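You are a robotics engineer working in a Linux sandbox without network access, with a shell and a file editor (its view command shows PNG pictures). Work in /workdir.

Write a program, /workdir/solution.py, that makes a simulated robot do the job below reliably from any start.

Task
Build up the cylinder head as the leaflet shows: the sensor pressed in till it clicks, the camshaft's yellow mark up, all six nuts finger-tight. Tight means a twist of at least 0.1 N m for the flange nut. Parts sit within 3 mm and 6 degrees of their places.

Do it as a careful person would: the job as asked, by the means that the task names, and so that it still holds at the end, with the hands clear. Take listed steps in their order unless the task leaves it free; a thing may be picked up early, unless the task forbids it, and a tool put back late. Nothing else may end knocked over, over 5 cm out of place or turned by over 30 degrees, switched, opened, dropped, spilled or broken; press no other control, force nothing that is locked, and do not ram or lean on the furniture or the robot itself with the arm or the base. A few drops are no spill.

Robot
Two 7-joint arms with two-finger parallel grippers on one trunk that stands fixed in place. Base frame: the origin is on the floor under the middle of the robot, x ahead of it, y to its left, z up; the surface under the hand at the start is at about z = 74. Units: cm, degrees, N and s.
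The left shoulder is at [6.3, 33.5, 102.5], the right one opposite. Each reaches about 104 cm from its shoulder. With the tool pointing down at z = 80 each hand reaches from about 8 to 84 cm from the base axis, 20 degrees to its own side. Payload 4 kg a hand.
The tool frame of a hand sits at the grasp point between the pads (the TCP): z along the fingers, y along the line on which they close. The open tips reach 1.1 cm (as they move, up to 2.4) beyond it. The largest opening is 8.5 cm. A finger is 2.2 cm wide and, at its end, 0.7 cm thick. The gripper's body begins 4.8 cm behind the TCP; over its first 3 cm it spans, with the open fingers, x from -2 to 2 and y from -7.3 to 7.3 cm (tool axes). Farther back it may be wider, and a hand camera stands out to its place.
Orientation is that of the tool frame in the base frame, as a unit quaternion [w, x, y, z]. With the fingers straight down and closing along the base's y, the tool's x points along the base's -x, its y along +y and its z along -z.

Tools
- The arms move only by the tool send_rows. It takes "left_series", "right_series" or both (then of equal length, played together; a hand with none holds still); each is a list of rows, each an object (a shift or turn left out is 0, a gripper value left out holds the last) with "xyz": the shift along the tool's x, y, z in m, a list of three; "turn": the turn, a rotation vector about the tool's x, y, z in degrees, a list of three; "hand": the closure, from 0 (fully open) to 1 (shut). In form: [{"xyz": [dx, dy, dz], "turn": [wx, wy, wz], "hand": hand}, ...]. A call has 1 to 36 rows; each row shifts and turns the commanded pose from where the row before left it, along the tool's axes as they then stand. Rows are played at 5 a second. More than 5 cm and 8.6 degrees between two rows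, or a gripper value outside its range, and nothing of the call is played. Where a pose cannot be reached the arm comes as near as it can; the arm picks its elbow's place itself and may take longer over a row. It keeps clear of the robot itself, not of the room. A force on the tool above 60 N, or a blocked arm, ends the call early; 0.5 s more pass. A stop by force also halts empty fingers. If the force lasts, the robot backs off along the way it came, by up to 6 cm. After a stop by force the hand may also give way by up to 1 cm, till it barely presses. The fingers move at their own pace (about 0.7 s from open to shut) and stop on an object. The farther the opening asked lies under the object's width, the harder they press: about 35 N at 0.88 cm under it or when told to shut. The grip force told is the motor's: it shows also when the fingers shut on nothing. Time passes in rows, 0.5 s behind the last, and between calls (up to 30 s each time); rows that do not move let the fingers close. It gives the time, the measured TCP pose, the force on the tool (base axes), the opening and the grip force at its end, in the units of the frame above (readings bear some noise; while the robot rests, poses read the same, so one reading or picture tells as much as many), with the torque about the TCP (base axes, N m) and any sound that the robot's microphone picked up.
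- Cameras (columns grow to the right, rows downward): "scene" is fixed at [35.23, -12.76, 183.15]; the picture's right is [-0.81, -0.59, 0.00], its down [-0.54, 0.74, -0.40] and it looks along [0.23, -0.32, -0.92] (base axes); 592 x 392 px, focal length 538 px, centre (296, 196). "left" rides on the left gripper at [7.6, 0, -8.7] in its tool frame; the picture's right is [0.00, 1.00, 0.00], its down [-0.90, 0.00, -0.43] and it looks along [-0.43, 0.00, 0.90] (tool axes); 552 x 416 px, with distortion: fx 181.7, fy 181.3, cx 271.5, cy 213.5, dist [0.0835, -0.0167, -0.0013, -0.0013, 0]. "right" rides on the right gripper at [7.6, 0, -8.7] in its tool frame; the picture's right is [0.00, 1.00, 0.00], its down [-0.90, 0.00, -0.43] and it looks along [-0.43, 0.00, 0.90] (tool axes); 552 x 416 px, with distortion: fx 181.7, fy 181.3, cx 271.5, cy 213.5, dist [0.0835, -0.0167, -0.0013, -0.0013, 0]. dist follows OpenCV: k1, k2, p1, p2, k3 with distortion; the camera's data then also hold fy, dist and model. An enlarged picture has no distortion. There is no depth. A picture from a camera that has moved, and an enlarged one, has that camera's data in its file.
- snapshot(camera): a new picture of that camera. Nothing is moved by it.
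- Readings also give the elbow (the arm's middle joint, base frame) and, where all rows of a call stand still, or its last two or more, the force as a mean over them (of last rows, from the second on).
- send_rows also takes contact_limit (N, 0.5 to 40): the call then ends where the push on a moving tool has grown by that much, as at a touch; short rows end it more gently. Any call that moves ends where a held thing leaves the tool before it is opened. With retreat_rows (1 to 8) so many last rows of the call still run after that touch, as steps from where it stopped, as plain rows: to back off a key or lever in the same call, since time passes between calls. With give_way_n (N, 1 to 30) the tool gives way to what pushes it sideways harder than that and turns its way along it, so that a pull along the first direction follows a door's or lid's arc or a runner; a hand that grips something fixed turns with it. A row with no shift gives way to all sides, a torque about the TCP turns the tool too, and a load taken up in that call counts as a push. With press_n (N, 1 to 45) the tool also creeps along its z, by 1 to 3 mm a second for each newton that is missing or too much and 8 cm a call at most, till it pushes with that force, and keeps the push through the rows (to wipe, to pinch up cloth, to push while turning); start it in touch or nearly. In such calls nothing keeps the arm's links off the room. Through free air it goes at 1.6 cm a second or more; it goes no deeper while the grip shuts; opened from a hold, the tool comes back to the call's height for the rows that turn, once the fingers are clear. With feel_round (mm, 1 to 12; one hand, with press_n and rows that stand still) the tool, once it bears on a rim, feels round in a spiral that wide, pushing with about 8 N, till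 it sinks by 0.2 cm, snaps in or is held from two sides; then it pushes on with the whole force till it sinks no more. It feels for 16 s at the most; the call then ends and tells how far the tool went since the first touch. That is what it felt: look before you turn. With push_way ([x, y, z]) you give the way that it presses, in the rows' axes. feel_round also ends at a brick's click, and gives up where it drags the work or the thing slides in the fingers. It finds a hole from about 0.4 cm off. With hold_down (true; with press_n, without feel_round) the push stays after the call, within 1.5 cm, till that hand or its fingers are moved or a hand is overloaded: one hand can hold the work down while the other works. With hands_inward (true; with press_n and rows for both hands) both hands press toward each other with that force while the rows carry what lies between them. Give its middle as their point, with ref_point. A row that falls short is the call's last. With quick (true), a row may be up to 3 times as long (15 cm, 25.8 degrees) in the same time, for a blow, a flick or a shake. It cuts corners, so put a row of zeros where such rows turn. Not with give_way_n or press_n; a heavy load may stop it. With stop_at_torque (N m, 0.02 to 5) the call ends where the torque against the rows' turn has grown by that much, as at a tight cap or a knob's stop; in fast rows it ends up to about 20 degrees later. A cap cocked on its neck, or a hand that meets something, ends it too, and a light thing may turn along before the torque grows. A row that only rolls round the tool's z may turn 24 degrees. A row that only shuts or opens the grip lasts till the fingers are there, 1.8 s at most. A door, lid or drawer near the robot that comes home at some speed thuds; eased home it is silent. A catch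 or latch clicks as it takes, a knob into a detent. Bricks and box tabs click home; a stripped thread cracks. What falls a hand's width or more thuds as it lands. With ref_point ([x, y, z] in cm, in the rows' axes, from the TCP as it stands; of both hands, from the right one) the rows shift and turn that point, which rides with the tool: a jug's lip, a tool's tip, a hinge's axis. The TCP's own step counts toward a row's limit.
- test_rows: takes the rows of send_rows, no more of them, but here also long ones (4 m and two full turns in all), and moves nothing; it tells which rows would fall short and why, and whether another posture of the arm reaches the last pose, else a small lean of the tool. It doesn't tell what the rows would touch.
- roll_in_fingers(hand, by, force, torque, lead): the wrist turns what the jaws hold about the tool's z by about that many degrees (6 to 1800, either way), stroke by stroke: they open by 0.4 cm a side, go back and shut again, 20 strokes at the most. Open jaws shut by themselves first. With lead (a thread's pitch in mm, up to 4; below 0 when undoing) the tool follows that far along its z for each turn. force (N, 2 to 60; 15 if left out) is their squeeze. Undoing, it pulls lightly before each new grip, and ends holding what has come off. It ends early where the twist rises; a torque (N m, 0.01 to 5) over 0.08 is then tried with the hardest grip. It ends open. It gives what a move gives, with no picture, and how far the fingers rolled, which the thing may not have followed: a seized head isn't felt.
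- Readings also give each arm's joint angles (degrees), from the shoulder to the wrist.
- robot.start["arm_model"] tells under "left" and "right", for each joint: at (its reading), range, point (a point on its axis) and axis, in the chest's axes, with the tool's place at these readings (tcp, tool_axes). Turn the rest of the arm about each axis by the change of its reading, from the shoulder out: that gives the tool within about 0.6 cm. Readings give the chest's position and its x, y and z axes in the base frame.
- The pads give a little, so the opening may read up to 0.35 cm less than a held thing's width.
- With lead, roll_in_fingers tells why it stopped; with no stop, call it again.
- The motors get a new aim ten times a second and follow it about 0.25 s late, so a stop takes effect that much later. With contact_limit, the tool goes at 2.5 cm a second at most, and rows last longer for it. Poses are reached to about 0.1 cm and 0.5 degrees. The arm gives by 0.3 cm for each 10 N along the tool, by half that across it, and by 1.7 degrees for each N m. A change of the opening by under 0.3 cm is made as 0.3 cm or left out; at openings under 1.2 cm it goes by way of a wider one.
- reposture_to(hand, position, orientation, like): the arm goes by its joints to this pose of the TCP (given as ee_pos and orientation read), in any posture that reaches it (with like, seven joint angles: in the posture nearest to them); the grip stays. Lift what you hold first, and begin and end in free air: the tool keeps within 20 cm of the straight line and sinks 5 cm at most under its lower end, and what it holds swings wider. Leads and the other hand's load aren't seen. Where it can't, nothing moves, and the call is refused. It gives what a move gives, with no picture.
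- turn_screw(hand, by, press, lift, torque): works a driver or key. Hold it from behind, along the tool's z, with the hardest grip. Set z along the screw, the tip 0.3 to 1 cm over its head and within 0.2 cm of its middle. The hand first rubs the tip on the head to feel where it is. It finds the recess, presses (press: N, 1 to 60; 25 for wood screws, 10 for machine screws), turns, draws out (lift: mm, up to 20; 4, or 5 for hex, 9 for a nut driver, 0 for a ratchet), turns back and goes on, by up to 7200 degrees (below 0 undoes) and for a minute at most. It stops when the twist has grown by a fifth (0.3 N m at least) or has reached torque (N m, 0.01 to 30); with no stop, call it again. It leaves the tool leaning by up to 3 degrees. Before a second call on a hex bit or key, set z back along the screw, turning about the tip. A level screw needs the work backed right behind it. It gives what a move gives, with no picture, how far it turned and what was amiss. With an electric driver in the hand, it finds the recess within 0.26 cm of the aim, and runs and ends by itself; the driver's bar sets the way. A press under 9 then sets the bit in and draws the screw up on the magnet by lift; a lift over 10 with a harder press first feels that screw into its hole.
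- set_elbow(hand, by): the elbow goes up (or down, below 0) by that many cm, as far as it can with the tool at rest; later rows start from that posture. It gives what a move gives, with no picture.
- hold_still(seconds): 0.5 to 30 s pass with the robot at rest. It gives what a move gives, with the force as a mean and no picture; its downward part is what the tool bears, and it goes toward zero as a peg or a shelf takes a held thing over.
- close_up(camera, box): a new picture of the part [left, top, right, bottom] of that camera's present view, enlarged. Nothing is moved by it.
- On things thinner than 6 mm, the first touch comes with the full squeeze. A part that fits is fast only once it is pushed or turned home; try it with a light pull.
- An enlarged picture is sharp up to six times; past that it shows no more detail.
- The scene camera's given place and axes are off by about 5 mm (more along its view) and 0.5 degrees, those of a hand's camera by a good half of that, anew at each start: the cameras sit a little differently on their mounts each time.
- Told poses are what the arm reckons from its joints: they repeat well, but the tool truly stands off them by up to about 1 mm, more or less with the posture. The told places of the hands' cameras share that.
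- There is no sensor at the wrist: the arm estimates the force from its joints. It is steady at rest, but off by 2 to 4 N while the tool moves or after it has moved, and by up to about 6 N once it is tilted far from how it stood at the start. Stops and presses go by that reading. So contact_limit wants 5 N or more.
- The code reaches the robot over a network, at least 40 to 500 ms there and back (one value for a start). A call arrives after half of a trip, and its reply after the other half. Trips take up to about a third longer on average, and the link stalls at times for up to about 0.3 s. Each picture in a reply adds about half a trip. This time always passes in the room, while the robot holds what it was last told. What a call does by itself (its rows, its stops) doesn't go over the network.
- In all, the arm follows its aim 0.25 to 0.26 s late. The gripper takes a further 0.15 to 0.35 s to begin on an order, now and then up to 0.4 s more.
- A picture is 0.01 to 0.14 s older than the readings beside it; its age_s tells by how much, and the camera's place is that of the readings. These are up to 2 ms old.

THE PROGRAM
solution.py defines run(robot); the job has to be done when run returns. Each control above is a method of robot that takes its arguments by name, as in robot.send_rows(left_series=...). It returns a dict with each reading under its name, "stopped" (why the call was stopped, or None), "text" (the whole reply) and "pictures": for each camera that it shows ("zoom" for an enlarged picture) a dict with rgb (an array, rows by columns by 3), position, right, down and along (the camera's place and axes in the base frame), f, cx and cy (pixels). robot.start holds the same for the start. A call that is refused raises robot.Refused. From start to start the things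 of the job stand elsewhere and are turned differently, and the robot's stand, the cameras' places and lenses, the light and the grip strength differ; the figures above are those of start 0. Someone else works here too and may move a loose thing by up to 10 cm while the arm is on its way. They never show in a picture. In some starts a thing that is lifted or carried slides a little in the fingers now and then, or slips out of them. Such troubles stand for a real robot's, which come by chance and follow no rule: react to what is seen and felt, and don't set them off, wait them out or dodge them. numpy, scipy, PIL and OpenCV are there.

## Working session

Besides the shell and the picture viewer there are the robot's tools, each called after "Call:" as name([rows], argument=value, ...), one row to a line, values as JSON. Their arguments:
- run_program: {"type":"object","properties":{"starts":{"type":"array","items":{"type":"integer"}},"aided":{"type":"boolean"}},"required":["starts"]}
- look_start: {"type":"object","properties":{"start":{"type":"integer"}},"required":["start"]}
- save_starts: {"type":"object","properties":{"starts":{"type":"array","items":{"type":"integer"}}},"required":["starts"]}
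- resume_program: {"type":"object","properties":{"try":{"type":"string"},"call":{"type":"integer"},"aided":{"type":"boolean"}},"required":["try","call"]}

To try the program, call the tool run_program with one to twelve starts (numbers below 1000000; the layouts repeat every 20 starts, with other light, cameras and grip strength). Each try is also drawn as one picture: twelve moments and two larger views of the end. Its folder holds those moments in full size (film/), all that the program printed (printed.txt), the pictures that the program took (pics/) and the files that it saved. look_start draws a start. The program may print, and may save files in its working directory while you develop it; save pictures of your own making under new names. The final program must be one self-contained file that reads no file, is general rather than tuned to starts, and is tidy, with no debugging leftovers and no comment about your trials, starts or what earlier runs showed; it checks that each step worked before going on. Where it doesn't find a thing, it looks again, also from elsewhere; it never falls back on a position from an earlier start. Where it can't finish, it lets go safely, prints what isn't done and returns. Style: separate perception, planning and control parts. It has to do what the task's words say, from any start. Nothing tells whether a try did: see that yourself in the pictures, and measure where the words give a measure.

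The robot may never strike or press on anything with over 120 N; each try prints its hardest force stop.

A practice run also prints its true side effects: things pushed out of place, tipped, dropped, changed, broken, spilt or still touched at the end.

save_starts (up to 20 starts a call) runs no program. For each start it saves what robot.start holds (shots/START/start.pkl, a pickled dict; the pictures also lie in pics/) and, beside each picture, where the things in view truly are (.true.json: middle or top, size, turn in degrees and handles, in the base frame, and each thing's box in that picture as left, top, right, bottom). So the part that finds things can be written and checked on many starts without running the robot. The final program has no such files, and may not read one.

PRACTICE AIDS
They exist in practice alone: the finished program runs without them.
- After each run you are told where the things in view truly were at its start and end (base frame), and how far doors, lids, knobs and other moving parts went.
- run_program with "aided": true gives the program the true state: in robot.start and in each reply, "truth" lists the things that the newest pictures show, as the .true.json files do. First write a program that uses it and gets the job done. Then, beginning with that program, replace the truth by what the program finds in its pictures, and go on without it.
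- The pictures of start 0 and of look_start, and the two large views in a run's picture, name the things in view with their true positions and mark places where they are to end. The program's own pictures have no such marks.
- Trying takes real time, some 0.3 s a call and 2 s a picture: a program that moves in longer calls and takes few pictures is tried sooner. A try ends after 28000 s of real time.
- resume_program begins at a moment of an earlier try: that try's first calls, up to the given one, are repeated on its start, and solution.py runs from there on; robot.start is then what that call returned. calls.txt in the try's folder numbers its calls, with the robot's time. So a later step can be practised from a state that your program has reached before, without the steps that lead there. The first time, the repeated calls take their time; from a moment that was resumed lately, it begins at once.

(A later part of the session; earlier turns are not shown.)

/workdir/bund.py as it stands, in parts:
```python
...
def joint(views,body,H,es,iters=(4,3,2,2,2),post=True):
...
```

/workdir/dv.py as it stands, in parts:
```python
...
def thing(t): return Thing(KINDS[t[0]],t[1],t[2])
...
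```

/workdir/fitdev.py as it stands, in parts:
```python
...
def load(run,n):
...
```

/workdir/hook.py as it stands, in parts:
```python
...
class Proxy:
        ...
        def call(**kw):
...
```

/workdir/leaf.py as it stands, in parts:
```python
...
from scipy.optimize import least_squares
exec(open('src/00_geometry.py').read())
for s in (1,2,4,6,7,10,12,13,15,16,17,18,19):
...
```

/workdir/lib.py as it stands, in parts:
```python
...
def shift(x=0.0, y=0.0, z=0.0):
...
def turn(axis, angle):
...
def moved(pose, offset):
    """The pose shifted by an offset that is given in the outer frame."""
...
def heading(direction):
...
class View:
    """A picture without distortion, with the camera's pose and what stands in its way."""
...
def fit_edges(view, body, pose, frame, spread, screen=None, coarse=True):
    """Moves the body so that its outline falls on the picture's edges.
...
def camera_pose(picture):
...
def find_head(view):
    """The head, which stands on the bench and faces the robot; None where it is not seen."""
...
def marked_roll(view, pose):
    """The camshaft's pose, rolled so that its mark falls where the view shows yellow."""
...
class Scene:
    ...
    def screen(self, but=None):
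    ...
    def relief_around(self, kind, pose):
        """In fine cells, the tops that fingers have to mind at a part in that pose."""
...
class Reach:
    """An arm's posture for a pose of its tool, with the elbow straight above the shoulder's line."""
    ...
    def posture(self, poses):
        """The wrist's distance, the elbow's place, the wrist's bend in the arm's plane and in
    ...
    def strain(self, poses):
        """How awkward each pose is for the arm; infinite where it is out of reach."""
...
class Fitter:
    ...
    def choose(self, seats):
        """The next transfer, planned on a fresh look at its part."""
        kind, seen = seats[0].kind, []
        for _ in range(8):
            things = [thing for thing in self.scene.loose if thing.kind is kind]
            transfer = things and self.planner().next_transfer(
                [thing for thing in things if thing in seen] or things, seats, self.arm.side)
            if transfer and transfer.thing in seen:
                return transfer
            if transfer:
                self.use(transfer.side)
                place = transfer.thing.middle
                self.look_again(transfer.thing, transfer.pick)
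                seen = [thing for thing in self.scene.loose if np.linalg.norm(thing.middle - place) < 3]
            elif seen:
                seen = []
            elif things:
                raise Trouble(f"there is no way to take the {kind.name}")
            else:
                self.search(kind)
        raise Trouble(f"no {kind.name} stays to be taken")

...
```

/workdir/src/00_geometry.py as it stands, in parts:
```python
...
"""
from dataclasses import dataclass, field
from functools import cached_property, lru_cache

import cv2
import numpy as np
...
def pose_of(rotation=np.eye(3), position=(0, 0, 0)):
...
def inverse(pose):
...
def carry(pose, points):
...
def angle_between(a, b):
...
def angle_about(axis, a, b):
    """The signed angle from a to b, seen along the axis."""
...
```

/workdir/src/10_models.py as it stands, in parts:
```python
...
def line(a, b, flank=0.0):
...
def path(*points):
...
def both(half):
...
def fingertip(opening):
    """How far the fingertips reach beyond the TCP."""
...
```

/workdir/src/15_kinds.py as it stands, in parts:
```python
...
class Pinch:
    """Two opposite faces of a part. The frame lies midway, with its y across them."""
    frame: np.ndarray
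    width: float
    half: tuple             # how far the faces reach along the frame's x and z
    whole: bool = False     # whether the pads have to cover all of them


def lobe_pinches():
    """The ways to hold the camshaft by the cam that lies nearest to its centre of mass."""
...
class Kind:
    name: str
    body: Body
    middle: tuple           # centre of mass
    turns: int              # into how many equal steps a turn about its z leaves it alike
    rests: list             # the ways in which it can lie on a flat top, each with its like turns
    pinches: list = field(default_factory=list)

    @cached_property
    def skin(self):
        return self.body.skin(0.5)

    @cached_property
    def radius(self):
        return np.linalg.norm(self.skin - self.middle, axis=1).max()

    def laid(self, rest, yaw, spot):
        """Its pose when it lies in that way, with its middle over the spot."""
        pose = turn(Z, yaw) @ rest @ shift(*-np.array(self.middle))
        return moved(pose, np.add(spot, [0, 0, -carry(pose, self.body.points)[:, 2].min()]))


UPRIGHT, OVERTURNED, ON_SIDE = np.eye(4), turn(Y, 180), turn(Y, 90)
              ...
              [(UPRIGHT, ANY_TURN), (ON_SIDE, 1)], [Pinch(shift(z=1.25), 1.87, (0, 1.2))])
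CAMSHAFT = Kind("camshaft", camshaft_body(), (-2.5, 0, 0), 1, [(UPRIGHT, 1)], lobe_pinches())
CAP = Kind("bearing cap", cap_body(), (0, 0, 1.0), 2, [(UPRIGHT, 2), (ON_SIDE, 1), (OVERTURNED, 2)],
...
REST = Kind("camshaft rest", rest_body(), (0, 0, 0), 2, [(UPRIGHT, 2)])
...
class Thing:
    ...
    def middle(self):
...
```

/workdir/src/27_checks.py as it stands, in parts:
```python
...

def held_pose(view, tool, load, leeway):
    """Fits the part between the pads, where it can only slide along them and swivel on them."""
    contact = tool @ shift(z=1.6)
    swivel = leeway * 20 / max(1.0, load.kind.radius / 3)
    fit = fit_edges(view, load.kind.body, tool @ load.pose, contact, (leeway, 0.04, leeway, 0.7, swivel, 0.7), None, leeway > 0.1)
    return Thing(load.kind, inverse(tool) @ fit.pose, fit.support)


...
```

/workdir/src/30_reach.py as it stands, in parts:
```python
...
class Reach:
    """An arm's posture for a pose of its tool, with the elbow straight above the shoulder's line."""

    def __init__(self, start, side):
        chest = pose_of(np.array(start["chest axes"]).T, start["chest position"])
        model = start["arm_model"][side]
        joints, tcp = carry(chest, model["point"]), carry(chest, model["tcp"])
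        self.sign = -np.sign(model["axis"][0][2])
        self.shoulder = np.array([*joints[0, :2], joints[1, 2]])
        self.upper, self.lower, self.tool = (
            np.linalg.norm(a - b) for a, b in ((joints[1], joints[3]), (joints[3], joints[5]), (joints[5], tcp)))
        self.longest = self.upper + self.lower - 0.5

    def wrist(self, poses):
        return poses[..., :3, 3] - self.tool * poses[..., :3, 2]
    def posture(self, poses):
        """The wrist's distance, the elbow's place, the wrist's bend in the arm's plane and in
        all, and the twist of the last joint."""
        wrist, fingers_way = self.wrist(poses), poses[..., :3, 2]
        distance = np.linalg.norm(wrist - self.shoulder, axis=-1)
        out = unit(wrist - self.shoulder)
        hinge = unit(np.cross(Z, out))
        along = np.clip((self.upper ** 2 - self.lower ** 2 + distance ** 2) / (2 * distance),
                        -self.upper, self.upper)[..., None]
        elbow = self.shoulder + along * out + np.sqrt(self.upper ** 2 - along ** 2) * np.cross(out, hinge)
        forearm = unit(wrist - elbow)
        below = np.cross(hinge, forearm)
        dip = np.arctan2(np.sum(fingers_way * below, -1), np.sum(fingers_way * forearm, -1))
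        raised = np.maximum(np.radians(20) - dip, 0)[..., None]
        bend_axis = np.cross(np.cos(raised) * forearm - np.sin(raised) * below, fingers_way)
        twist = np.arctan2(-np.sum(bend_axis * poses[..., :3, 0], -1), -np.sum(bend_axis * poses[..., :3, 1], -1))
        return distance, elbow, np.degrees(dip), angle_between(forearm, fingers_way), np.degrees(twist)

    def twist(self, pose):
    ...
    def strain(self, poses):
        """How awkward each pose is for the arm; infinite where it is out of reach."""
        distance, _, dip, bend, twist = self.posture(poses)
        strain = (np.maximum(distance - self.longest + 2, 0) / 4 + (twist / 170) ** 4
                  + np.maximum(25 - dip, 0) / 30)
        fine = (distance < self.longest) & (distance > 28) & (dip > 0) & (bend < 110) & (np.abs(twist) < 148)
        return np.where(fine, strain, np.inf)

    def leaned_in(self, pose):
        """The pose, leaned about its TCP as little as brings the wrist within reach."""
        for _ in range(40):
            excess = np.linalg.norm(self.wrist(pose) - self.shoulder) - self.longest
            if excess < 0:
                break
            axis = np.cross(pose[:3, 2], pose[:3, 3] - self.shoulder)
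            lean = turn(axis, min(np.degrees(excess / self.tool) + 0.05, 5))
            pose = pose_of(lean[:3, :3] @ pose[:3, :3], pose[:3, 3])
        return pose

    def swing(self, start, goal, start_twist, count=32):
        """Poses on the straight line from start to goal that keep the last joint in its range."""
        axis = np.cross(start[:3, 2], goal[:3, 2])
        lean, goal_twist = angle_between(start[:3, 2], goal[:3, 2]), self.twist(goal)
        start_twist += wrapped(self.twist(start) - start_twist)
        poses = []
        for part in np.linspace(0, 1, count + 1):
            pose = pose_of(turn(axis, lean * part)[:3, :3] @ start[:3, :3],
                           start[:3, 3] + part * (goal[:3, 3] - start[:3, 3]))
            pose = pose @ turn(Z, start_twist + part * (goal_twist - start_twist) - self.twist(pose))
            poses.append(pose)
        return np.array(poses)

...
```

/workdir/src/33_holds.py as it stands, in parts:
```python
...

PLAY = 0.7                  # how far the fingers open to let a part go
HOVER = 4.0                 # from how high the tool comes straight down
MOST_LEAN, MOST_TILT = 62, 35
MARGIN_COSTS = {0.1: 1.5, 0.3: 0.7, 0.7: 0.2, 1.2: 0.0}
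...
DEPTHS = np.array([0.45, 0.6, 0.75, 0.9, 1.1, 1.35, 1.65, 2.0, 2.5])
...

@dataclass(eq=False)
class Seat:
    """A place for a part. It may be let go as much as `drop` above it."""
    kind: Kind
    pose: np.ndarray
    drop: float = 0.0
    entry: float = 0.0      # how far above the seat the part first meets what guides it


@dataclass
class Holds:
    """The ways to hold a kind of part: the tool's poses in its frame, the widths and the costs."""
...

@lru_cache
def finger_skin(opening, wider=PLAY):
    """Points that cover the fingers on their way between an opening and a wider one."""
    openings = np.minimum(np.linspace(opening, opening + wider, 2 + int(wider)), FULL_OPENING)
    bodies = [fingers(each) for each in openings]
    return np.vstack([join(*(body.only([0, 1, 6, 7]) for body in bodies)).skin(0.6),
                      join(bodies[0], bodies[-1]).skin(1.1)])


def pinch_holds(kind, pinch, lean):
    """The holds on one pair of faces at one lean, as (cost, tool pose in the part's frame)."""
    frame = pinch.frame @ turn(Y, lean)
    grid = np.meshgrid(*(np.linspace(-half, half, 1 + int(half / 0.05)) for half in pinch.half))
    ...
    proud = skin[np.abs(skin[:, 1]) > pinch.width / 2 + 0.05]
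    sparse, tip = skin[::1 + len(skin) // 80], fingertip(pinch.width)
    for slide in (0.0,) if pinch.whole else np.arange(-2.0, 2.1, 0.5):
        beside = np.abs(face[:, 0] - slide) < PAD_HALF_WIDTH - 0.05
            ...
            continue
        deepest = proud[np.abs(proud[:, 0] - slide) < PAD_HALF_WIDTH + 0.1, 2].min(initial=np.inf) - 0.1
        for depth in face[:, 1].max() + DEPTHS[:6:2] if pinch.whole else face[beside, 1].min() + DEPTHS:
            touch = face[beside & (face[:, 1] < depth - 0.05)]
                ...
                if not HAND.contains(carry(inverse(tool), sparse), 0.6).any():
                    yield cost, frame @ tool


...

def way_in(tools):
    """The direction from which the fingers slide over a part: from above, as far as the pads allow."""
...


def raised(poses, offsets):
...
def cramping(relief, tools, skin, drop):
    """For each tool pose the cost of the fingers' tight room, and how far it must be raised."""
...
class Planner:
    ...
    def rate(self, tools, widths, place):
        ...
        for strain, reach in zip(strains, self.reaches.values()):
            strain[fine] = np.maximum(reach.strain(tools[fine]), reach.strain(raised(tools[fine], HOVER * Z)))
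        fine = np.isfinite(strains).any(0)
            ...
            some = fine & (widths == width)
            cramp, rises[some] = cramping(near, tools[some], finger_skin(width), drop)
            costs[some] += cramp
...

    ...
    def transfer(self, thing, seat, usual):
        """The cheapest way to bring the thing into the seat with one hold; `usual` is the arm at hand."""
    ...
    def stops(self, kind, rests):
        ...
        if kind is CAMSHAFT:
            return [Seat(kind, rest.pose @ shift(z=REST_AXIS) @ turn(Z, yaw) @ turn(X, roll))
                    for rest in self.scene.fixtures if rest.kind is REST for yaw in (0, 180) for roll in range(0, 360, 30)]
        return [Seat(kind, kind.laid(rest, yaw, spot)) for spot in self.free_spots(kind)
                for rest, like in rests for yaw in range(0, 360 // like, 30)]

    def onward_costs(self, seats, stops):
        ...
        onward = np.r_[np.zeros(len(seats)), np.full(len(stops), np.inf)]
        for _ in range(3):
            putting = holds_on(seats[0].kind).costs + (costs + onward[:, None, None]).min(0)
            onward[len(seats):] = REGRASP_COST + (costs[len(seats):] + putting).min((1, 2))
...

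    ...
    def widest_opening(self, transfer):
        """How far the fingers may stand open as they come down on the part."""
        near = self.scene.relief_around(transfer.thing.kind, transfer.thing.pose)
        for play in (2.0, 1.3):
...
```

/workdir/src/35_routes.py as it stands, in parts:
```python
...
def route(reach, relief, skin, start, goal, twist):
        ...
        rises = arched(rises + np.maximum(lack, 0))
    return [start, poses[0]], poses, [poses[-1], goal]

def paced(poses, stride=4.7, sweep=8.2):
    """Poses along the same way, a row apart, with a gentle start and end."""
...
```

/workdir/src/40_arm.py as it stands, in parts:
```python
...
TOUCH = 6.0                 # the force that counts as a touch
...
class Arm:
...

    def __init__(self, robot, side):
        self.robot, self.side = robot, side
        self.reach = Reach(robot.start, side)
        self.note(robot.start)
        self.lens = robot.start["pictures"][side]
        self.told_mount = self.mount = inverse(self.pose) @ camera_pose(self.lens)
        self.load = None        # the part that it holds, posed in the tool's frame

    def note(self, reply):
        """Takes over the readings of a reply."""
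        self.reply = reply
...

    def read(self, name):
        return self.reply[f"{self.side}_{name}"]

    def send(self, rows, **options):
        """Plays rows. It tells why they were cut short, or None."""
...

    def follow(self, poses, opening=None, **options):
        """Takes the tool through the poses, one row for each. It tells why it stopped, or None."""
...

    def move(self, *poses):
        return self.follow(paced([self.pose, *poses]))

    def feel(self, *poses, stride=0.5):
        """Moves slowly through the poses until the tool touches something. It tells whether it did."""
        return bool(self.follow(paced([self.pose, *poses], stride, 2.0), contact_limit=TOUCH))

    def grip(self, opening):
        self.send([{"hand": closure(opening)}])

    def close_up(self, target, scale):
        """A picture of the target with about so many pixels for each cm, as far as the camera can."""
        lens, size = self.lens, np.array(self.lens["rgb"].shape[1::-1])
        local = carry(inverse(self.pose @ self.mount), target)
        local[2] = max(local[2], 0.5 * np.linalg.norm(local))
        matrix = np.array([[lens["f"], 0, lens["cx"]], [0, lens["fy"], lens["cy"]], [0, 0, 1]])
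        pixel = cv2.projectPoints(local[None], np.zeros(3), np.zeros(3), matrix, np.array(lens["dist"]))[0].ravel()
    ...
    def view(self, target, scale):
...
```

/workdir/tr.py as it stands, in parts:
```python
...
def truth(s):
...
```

View /workdir/v/a.png

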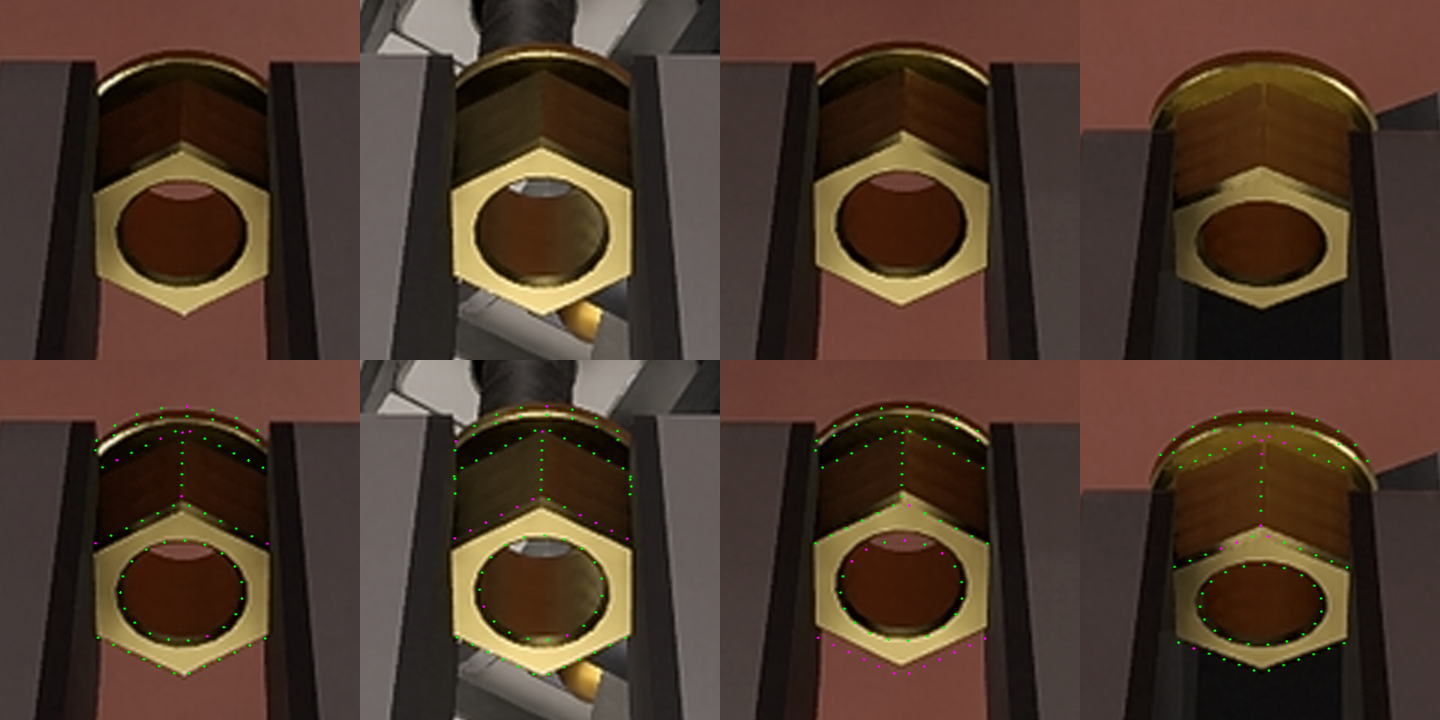

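```bash
cd /workdir; grep -h -A1 "stopped in" runs/016_start10/log.txt runs/016_start0/log.txt | grep -v "^--" | cut -c1-150 | sed 's/send_rows r//; s/{.contact_limit.: 6.0}//; s/(right hand): the force.*//' | head -60; grep "press_n" -B2 -A1 runs/016_start10/log.txt | cut -c1-200
```

```text
[ 102  156.1]    .  6  [-6.64, -0.08, 10.4] F [0.3, -0.3, 1.2] w 5.88 stopped in row 6 
[ 102  156.1]   put 0.1
[ 150  235.2]    .  5  [21.88, 19.38, 3.03] F [-1.5, -0.4, 1.2] w 1.4 stopped in row 5 
[ 150  235.2]   put -0.02
[ 194  310.4]    .  10  [8.06, 6.01, 11.4] F [0.3, -0.6, 1.3] w 1.88 stopped in row 10 
[ 194  310.4]   put 0.13
[ 214  348.1]    .  20  [-3.56, -0.1, 13.42] F [1.3, -0.9, -4.1] w 2.6 stopped in row 19 
[ 214  348.1]   put 0.18
[ 278  451.4]    .  6  [-0.23, 2.48, 17.17] F [-0.1, -0.8, 0.7] w 1.27 stopped in row 6 
[ 278  451.4]   put 0.23
[ 294  475.9]    .  6  [-0.07, -2.28, 17.21] F [-0.5, -1.7, 1.0] w 1.27 stopped in row 6 
[ 294  475.9]   put 0.24
[ 310  499.2]    .  6  [10.45, -2.37, 17.15] F [-0.3, -0.2, 0.6] w 1.27 stopped in row 5 
[ 310  499.2]   put 0.21
[ 326  522.6]    .  6  [10.32, 2.51, 17.25] F [-0.7, -1.5, 0.3] w 1.27 stopped in row 5 
[ 326  522.6]   put 0.36
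[ 358  570.6]    .  6  [-10.66, -2.32, 16.84] F [-1.9, 2.5, 1.2] w 1.27 stopped in row 5 
[ 358  570.6]   put 0.11
[ 100  181.2]    .  6  [-6.47, 0.0, 10.43] F [-0.3, 1.1, 0.5] w 5.89 stopped in row 6 
[ 100  181.2]   put 0.09
[ 148  278.0]    .  6  [6.96, 3.71, 11.11] F [1.1, 0.3, 1.8] w 1.4 stopped in row 6 
[ 148  278.0]   put 0.02
[ 198  315.2]   seated s 0.92 [0.04, -0.0, 0.04, 0.47, 0.44, 0.17]
[ 200  320.4]    . send_rows r 9 {'contact_limit': 6.0} [8.7, 4.57, 14.5] F [-0.5, 0.2, 2.3] w 0.0  
[ 201  322.5]    . send_rows r 8 {'press_n': 30} [8.68, 4.56, 14.38] F [-8.3, 1.7, 30.1] w 0.0  {'heard': 'snap'}
[ 204  326.8]   looked camshaft[23.03, 2.27, 3.9] up[-0.0, 0.01, 1.0] s0.72 => ['camshaft[23.03, 2.27, 3.9] up[-0.0, 0.01, 1.0] s0.72']
```

```bash
cd /workdir; export OMP_NUM_THREADS=1 OPENBLAS_NUM_THREADS=1; cat > a3.py <<'E'
from dv import *
import tr,os
np.set_printoptions(suppress=True,precision=1,linewidth=200)
H=pickle.load(open('heads20.pkl','rb')) if os.path.exists('heads20.pkl') else {}
for s in range(20):
    st=pickle.load(open(f'shots/{s}/start.pkl','rb'))
    if s not in H:
        p=st['pictures']['scene']; h=find_head(View(p,camera_pose(p))); H[s]=h and h.pose
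    T=tr.truth(s); T=T.values() if isinstance(T,dict) else T
    c=[t for t in T if t['name']=='camshaft']
    if not c or H[s] is None: print(s,'none',bool(c)); continue
    c=c[0]; cam=moved(turn(Z,c['yaw']),c['centre'])@shift(1.2)
    seat=moved(turn(Z,heading(H[s][:3,0])),(*H[s][:2,3],74+11.3)); out=[]
    for side in('left','right'):
        r=Reach(st,side); sp=np.arange(-30,31,7.5)
        def ok(P): return np.array([[np.isfinite(max(r.strain(t),r.strain(moved(t,up*Z)))) for a in sp for t in [P@shift(-5.25)@turn(X,a)@turn(Y,180)@shift(z=-1.3)@turn(Z,fl)]] for fl in(0,180)])
        up=4; A=ok(cam); up=6; B=ok(seat)
        f=lambda M:(f'{sp[M.any(0)].min():.0f}..{sp[M.any(0)].max():.0f}' if M.any() else '-')
        out.append(f'{side[0]}: pick {f(A):9s} put {f(B):9s} both {f(A&B):9s}')
    print(s,c['tilt'],*out)
pickle.dump(H,open('heads20.pkl','wb'))
E
python3 a3.py; ls runs/00[23]*/pics | head -40 | tr '\n' ' '
```

```text
0 0 l: pick -         put -         both -         r: pick -30..30   put -30..30   both -30..30  
1 0 l: pick -         put 0..30     both -         r: pick -30..30   put 0..30     both 0..30    
2 0 l: pick -         put -8..30    both -         r: pick -         put 15..30    both -        
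3 0 l: pick -         put -8..30    both -         r: pick -30..15   put 8..30     both 8..15    
4 3 l: pick -30..30   put -8..30    both -8..30    r: pick -15..30   put 30..30    both -        
5 0 l: pick 0..30     put -30..30   both 0..15     r: pick -         put -         both -        
6 0 l: pick 30..30    put -8..30    both 30..30    r: pick -30..15   put 15..30    both 15..15   
7 12 l: pick -22..30   put -30..22   both -22..22   r: pick -30..-8   put -         both -        
8 0 l: pick -         put 30..30    both -         r: pick -30..30   put -30..30   both -30..30  
9 0 l: pick -         put -         both -         r: pick -30..30   put -30..30   both -30..30  
10 0 l: pick -         put 30..30    both -         r: pick -30..30   put -30..30   both -30..30  
11 0 l: pick -         put -8..30    both -         r: pick -30..30   put 8..30     both 8..30    
12 12 l: pick 15..30    put -8..30    both 15..30    r: pick -         put 8..30     both -        
13 0 l: pick -         put -8..30    both -         r: pick -30..8    put 8..30     both 8..8     
14 0 l: pick -         put -         both -         r: pick -30..30   put -30..30   both -30..30  
15 0 l: pick -         put 0..30     both -         r: pick -30..30   put 8..30     both 8..30    
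16 none True
17 0 l: pick 22..30    put -15..30   both 22..30    r: pick -         put 30..30    both -        
18 12 l: pick -         put -8..30    both -         r: pick -30..-22  put 0..30     both -        
19 0 l: pick -         put 0..30     both -         r: pick -30..30   put 0..30     both 0..30    
runs/002_start0/pics: 000_left.json 000_left.png 000_right.json 000_right.png 000_scene.json 000_scene.png 001_zoom.json 001_zoom.png 002_zoom.json 002_zoom.png 003_zoom.json 003_zoom.png 004_zoom.json 004_zoom.png 005_zoom.json 005_zoom.png 006_zoom.json 006_zoom.png 007_zoom.json 007_zoom.png 008_zoom.json 008_zoom.png 009_zoom.json 009_zoom.png 010_zoom.json 010_zoom.png 011_zoom.json 011_zoom.png 012_zoom.json 012_zoom.png  runs/003_start3/pics: 000_left.json 000_left.png 000_right.json 000_right.png 000_scene.json 000_scene.png 
```

```bash
cd /workdir; export OMP_NUM_THREADS=1 OPENBLAS_NUM_THREADS=1; cat > a3.py <<'E'
from dv import *
import tr,os
np.set_printoptions(suppress=True,precision=1,linewidth=200)
H=pickle.load(open('heads20.pkl','rb'))
H[16]=pickle.load(open('runs/015_start36/log.pkl','rb')) and None
for s in (2,18,3,6,13,17,12,11,15):
    st=pickle.load(open(f'shots/{s}/start.pkl','rb'))
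    T=tr.truth(s); T=T.values() if isinstance(T,dict) else T
    c=[t for t in T if t['name']=='camshaft'][0]; cam=moved(turn(Z,c['yaw']),c['centre'])@shift(1.2)
    seat=moved(turn(Z,heading(H[s][:3,0])),(*H[s][:2,3],74+11.3)); sp=np.arange(-30,31,7.5)
    print(s,'cam',c['centre'],c['yaw'],'head',seat[:2,3],round(heading(seat[:3,0])))
    for side in('left','right'):
        r=Reach(st,side)
        def ex(P): return np.array([r.posture(P@shift(-5.25)@turn(X,a)@turn(Y,180)@shift(z=-1.3))[0]-r.longest for a in sp])
        if ex(cam).min()<10: print('  ',side[0],'pick',ex(cam),'put',ex(seat))
E
python3 a3.py; python3 mont.py v/a.png 3 0.9 runs/002_start0/pics/00[1-6]_zoom.png
```

```text
2 cam [73.7, -17.4, 78.1] -164.0 head [66.   6.3] -90
   l pick [26.9 23.9 20.7 17.5 14.3 11.   7.9  5.   2.2] put [  6.7   3.4  -0.1  -3.8  -7.6 -11.5 -15.4 -19.3 -23. ]
   r pick [3.1 2.3 1.7 1.2 0.9 0.8 0.9 1.1 1.6] put [15.9 12.9  9.8  6.5  3.2 -0.1 -3.4 -6.6 -9.7]
18 cam [82.8, -4.0, 76.2] 89.0 head [64.4 -3.4] -90
   l pick [ 0.   3.3  6.8 10.5 14.2 17.9 21.6 25.2 28.6] put [  8.5   5.3   2.   -1.5  -5.1  -8.8 -12.5 -16.1 -19.5]
   r pick [-7.3 -3.8  0.   3.9  7.9 11.9 15.7 19.5 23.1] put [ 10.    6.9   3.6   0.2  -3.3  -6.8 -10.4 -13.8 -17. ]
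3 cam [71.2, -22.1, 78.1] -180.0 head [65.1  1.3] -90
   l pick [26.4 23.8 21.1 18.4 15.8 13.2 10.8  8.5  6.5] put [  7.5   4.2   0.8  -2.8  -6.5 -10.3 -14.1 -17.9 -21.5]
   r pick [-3.5 -3.5 -3.4 -3.  -2.5 -1.7 -0.8  0.2  1.4] put [ 12.6   9.6   6.4   3.1  -0.3  -3.7  -7.1 -10.4 -13.5]
6 cam [68.1, -14.6, 78.1] -177.0 head [66.2  6.6] -90
   l pick [19.3 16.7 14.1 11.4  8.7  6.1  3.7  1.5 -0.5] put [  6.9   3.6   0.1  -3.6  -7.4 -11.4 -15.3 -19.2 -23. ]
   r pick [-5.9 -5.7 -5.3 -4.7 -3.9 -2.8 -1.7 -0.4  1. ] put [16.2 13.2 10.1  6.9  3.6  0.3 -3.  -6.2 -9.1]
13 cam [71.0, -21.3, 78.1] 175.0 head [66.6  1.7] -90
   l pick [24.9 22.5 20.1 17.7 15.4 13.1 11.   9.   7.3] put [  8.8   5.5   2.1  -1.6  -5.3  -9.1 -13.  -16.7 -20.4]
   r pick [-5.1 -4.8 -4.3 -3.6 -2.6 -1.5 -0.2  1.2  2.6] put [ 14.1  11.1   7.9   4.6   1.1  -2.3  -5.7  -9.  -12.2]
17 cam [71.3, -5.3, 78.1] -170.0 head [66.1 16.6] -90
   l pick [16.8 14.2 11.5  8.8  6.2  3.6  1.2 -1.  -3. ] put [  4.7   1.3  -2.3  -6.1 -10.1 -14.2 -18.3 -22.4 -26.5]
   r pick [0.2 0.4 0.9 1.5 2.3 3.3 4.4 5.6 7. ] put [21.5 18.7 15.8 12.8  9.8  6.7  3.7  0.8 -1.9]
12 cam [81.3, 7.8, 76.2] -86.0 head [66.1  1.5] -90
   l pick [ 20.3  16.7  13.    9.1   5.1   1.2  -2.7  -6.5 -10. ] put [  8.2   5.    1.5  -2.1  -5.8  -9.6 -13.4 -17.1 -20.7]
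   r pick [29.  25.6 22.  18.3 14.6 10.8  7.2  3.7  0.4] put [ 13.6  10.5   7.3   4.    0.5  -2.9  -6.4  -9.7 -12.9]
11 cam [66.3, -21.0, 78.1] -179.0 head [64.9  2. ] -90
   l pick [22.3 19.6 16.9 14.1 11.3  8.6  6.   3.6  1.4] put [  7.    3.8   0.3  -3.3  -7.  -10.8 -14.6 -18.3 -21.9]
   r pick [-8.2 -8.2 -8.1 -7.7 -7.1 -6.3 -5.3 -4.2 -2.9] put [ 12.8   9.8   6.6   3.3  -0.1  -3.5  -6.9 -10.2 -13.4]
15 cam [68.5, -21.8, 78.1] 178.0 head [66.5  0.9] -90
   l pick [24.  21.4 18.8 16.2 13.6 11.1  8.7  6.5  4.6] put [  8.9   5.7   2.2  -1.4  -5.1  -8.9 -12.7 -16.4 -20. ]
   r pick [-6.7 -6.6 -6.3 -5.8 -5.1 -4.2 -3.1 -1.8 -0.5] put [ 13.8  10.7   7.5   4.1   0.7  -2.8  -6.3  -9.6 -12.8]
```

View /workdir/v/a.png

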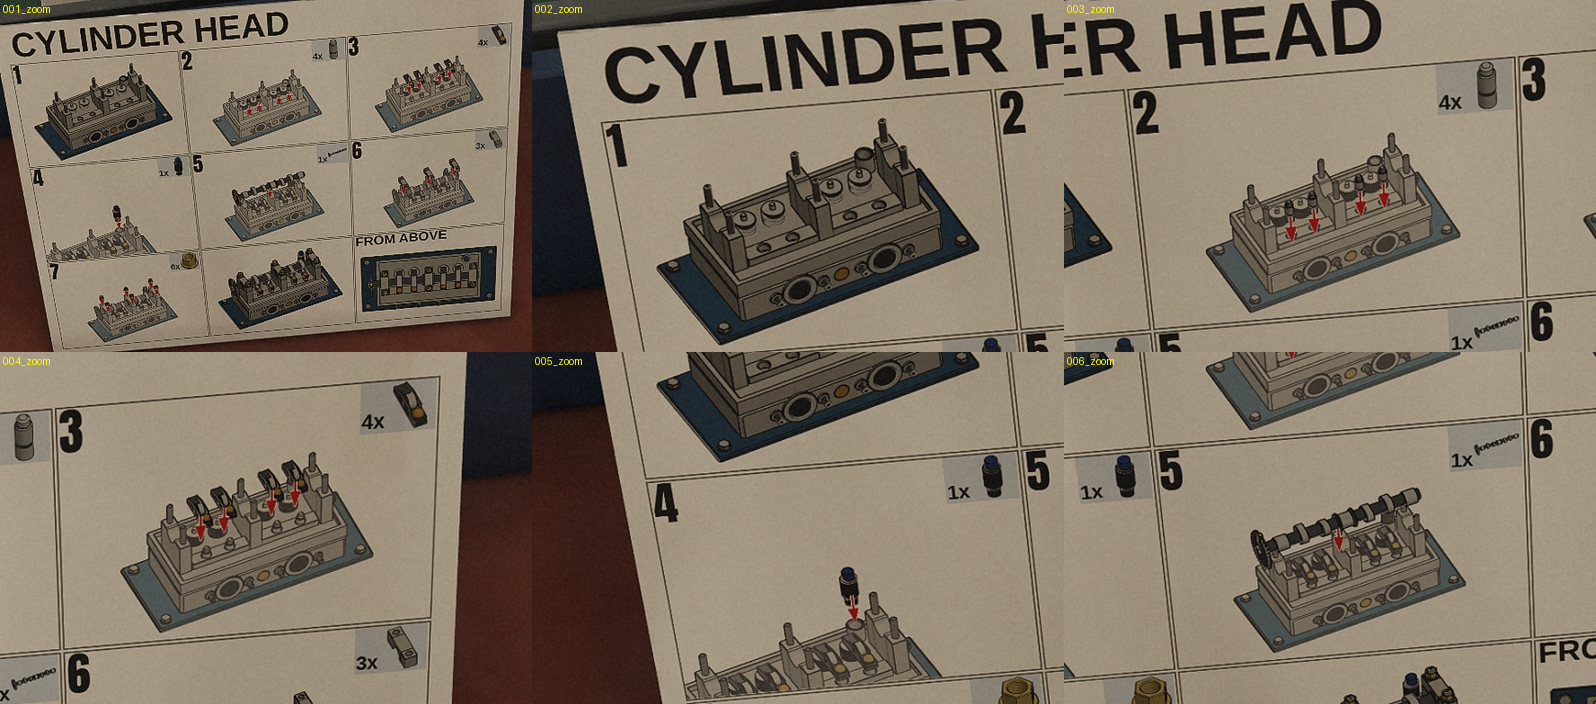

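```bash
cd /workdir; cp -r src src_v1; python3 - <<'E'
import re
def sub(f,a,b):
    s=open(f).read(); assert s.count(a)==1,(f,a,s.count(a)); open(f,'w').write(s.replace(a,b))
def cut(f,a,b,new):
    s=open(f).read(); i=s.index(a); j=s.index(b,i) if b else len(s); open(f,'w').write(s[:i]+new+s[j:])
# kinds
f='src/15_kinds.py'
cut(f,'    whole: bool','@dataclass(eq=False)\nclass Kind','\n\n')
sub(f,"    pinches: list = field(default_factory=list)\n","    pinches: tuple = ()\n    play: float = 0.7       # how far the fingers have to open to be free of it\n")
sub(f,"[(UPRIGHT, 1)], lobe_pinches())","[(UPRIGHT, 1)], play=2.0)")
sub('src/00_geometry.py',"from dataclasses import dataclass, field\nfrom functools import cached_property, lru_cache\n","from dataclasses import dataclass\nfrom functools import cached_property, lru_cache\nfrom itertools import product\n")
# holds
f='src/33_holds.py'
sub(f,"PLAY = 0.7                  # how far the fingers open to let a part go\n","")
sub(f,"    entry: float = 0.0      # how far above the seat the part first meets what guides it\n",
"    entry: float = 0.0      # how far above the seat the part first meets what guides it\n    thing: Thing = None     # the part that sits in it\n")
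sub(f,"def finger_skin(opening, wider=PLAY):","def finger_skin(opening, wider):")
sub(f,"for slide in (0.0,) if pinch.whole else np.arange(-2.0, 2.1, 0.5):","for slide in np.arange(-2.0, 2.1, 0.5):")
sub(f,"for depth in face[:, 1].max() + DEPTHS[:6:2] if pinch.whole else face[beside, 1].min() + DEPTHS:","for depth in face[beside, 1].min() + DEPTHS:")
sub(f,'''"""The holds on one pair of faces at one lean, as (cost, tool pose in the part's frame)."""''','''"""The holds on one pair of faces at one lean, as (tool pose in the part's frame, width, cost)."""''')
sub(f,"yield cost, frame @ tool","yield frame @ tool, round(pinch.width, 1), cost")
cut(f,"@lru_cache\ndef holds_on","def way_in",'''def shaft_holds(width=1.9):
    """The holds on the camshaft. The pads only just fit between two cams, which then keep it from swivelling."""
    for x, depth, lean, spin, flip in product(both(5.25), (0.8, 1.2), (-2.5, 0, 2.5), np.arange(0, 360, 7.5), (0, 180)):
        tool = shift(x) @ turn(X, spin) @ turn(Y, lean) @ shift(z=depth - fingertip(width)) @ turn(Z, flip)
        yield tool, width, 0.3 * abs(x - CAMSHAFT.middle[0]) + 0.8 / depth + 0.6 * abs(lean)


@lru_cache
def holds_on(kind):
    leans = range(0, 360 if kind.turns % 2 else 181, 15)
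    found = [hold for pinch in kind.pinches for lean in leans for hold in pinch_holds(kind, pinch, lean)]
    return Holds(*map(np.array, zip(*(shaft_holds() if kind is CAMSHAFT else found))))


''')
sub(f,"reach.strain(raised(tools[fine], HOVER * Z)))","reach.strain(raised(tools[fine], 1.5 * Z)))")
sub(f,"finger_skin(width), drop)","finger_skin(width, place.kind.play), drop)")
sub(f,'''            return [Seat(kind, rest.pose @ shift(z=REST_AXIS) @ turn(Z, yaw) @ turn(X, roll))
                    for rest in self.scene.fixtures if rest.kind is REST for yaw in (0, 180) for roll in range(0, 360, 30)]
''','''            saddles = [Seat(kind, self.scene.head.pose @ shift(z=CAM_AXIS) @ turn(X, roll), entry=4.5)
                       for roll in (-30, -22.5, -15, -7.5, 7.5, 15, 22.5, 30)]
            return saddles + [Seat(kind, rest.pose @ shift(z=REST_AXIS) @ turn(Z, yaw) @ turn(X, roll), entry=2.0)
                              for rest in self.scene.fixtures if rest.kind is REST
                              for yaw in (0, 180) for roll in range(0, 360, 15)]
''')
sub(f,"        for _ in range(3):\n            putting","        for _ in range(8):\n            putting")
cut(f,"        near = self.scene.relief_around(transfer.thing.kind",None,'''        kind = transfer.thing.kind
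        near = self.scene.relief_around(kind, transfer.thing.pose)
        for play in (kind.play + 1.3, kind.play + 0.6):
            if cramping(near, transfer.pick[None], finger_skin(transfer.width, play), 0)[0][0] <= MARGIN_COSTS[0.3]:
                return min(transfer.width + play, FULL_OPENING)
        return transfer.width + kind.play
''')
# reach
f='src/30_reach.py'
sub(f,'''        self.longest = self.upper + self.lower - 0.5
''','''        self.longest = self.upper + self.lower - 0.5
''')
sub(f,'''shoulder's line."""

''','''shoulder's line."""

    MOST_BEND = 114
    SWIVEL = np.radians(25)     # how far the elbow may truly stand to either side

''')
cut(f,'''        """The wrist's distance''','        wrist, fingers_way','''        """The wrist's distance, the forearm's direction, the wrist's bend in the arm's plane and
        at worst, and the twist of the last joint."""
''')
sub(f,"        return distance, elbow, np.degrees(dip), angle_between(forearm, fingers_way), np.degrees(twist)\n",
'''        sideways = np.tan(self.SWIVEL) * np.linalg.norm(np.cross(forearm, out), axis=-1, keepdims=True) * hinge
        bend = np.maximum(*(angle_between(forearm + side, fingers_way) for side in both(sideways)))
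        return distance, forearm, np.degrees(dip), bend, np.degrees(twist)
''')
sub(f,"                  + np.maximum(25 - dip, 0) / 30)","                  + np.maximum(25 - dip, 0) / 30 + np.maximum(bend - self.MOST_BEND + 8, 0) / 16)")
sub(f,"(bend < 110)","(bend < self.MOST_BEND)")
cut(f,'''        """The pose, leaned about its TCP''',"    def swing",'''        """The pose, leaned about its TCP as little as brings it within reach."""
        for _ in range(40):
            distance, forearm, _, bend, _ = self.posture(pose)
            excess = max(np.degrees((distance - self.longest) / self.tool), (bend - self.MOST_BEND) / 2)
            if excess < 0:
                break
            lean = turn(np.cross(pose[:3, 2], forearm), min(excess + 0.05, 5))
            pose = pose_of(lean[:3, :3] @ pose[:3, :3], pose[:3, 3])
        return pose

''')
sub('src/35_routes.py',"    return [start, poses[0]], poses, [poses[-1], goal]","    return [start, poses[0]], poses, [poses[-1], reach.leaned_in(goal)]")
# arm
f='src/40_arm.py'
sub(f,'''    def __init__(self, robot, side):
        self.robot, self.side = robot, side
''','''    def __init__(self, robot, side):
        self.robot, self.side = robot, side
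        self.load = None        # the part that it holds, posed in the tool's frame
        self.sounds = []
''')
sub(f,'''        self.load = None        # the part that it holds, posed in the tool's frame

    def note''','''
    def note''')
sub(f,'''[6]

    def read''','''[6]
        self.sounds += [reply["heard"]] if reply.get("heard") else []
        if self.opening < 0.5:
            self.load = None

    def read''')
cut(f,"    def send(","    def follow",'''    def call(self, control, **arguments):
        """Works one of the robot's controls. It tells why that was cut short or refused, or None."""
        try:
            self.note(control(**arguments))
        except self.robot.Refused as refusal:
            return str(refusal)
        return self.reply["stopped"]

    def send(self, rows, **options):
        return self.call(self.robot.send_rows, **{f"{self.side}_series": rows}, **options)

''')
cut(f,"    def move(","    def grip",'''    def move(self, *poses):
        return self.follow(paced([self.pose, *map(self.reach.leaned_in, poses)]))

    def feel(self, *poses, stride=0.5):
        """Moves slowly through the poses until the tool touches something."""
        self.follow(paced([self.pose, *map(self.reach.leaned_in, poses)], stride, 2.0), contact_limit=TOUCH)

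    def push_down(self, force, **options):
        """Presses straight down on what the tool touches."""
        self.send([{}] * 8, press_n=force, push_way=(-self.pose[2, :3]).tolist(), **options)

    def roll(self, by, lead, torque):
        """Turns what lies between the fingers, stroke by stroke. It tells why that stopped, or None."""
        return self.call(self.robot.roll_in_fingers, hand=self.side, by=by, lead=lead, torque=torque)

''')
# checks
f='src/27_checks.py'
cut(f,"def held_pose",None,'''def lying_pose(view, scene, thing):
    """Fits a loose part anew, from close by. It gives None where it is no longer there."""
    frame = shift(*thing.middle)
    fit = fit_edges(view, thing.kind.body, thing.pose, frame,
                    (0.12, 0.12, 0.005, 0.05, 0.05, 4 / thing.kind.radius), scene.screen(but=thing))
    if fit.samples < 30:
        return thing.pose
    return fit.pose if fit.support > LEAST_SUPPORT else None


def held_pose(view, tool, load):
    """Fits the part between the pads, and tells whether it has slid along them or swivelled on them."""
    contact = tool @ shift(z=1.6)
    sight = contact @ turn(Y, angle_about(Y, Z, carry(inverse(contact), 2 * carry(tool, load.middle) - view.eye)))
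    swivel, roll = 8 / max(1.0, load.kind.radius / 3), 5 if load.kind is CAMSHAFT else 0.7
    steady, slid = (fit_edges(view, load.kind.body, tool @ load.pose, frame, spread) for frame, spread in (
        (sight, (0.08, 0.04, 0.003, 0.7, 0.1 * load.kind.radius, 0.7)), (contact, (0.3, 0.04, 0.3, roll, swivel, 0.7))))
    fit = slid if slid.support > steady.support + 0.12 else steady
    return Thing(load.kind, inverse(tool) @ fit.pose, fit.support), fit is slid


def seated_pose(view, scene, thing):
    """Fits a part that has been put into its seat: first as if it sat well, then more freely."""
    pose = marked_roll(view, thing.pose) if thing.kind is CAMSHAFT else thing.pose
    swing = 4 / thing.kind.radius
    tight = np.array([0.08, 0.08, 0.15, 2 if thing.kind is CAMSHAFT else swing, swing, swing])
    well, loosely = (fit_edges(view, thing.kind.body, pose, pose @ shift(*thing.kind.middle), spread,
                               scene.screen(but=thing)) for spread in (tight, 4 * tight))
    fit = loosely if loosely.support > well.support + 0.12 else well
    return Thing(thing.kind, fit.pose, fit.support)
''')
E
grep -n "PLAY\|field(" src/*.py
```

```text
src/50_job.py:187:        arm.grip(arm.opening + PLAY)
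```

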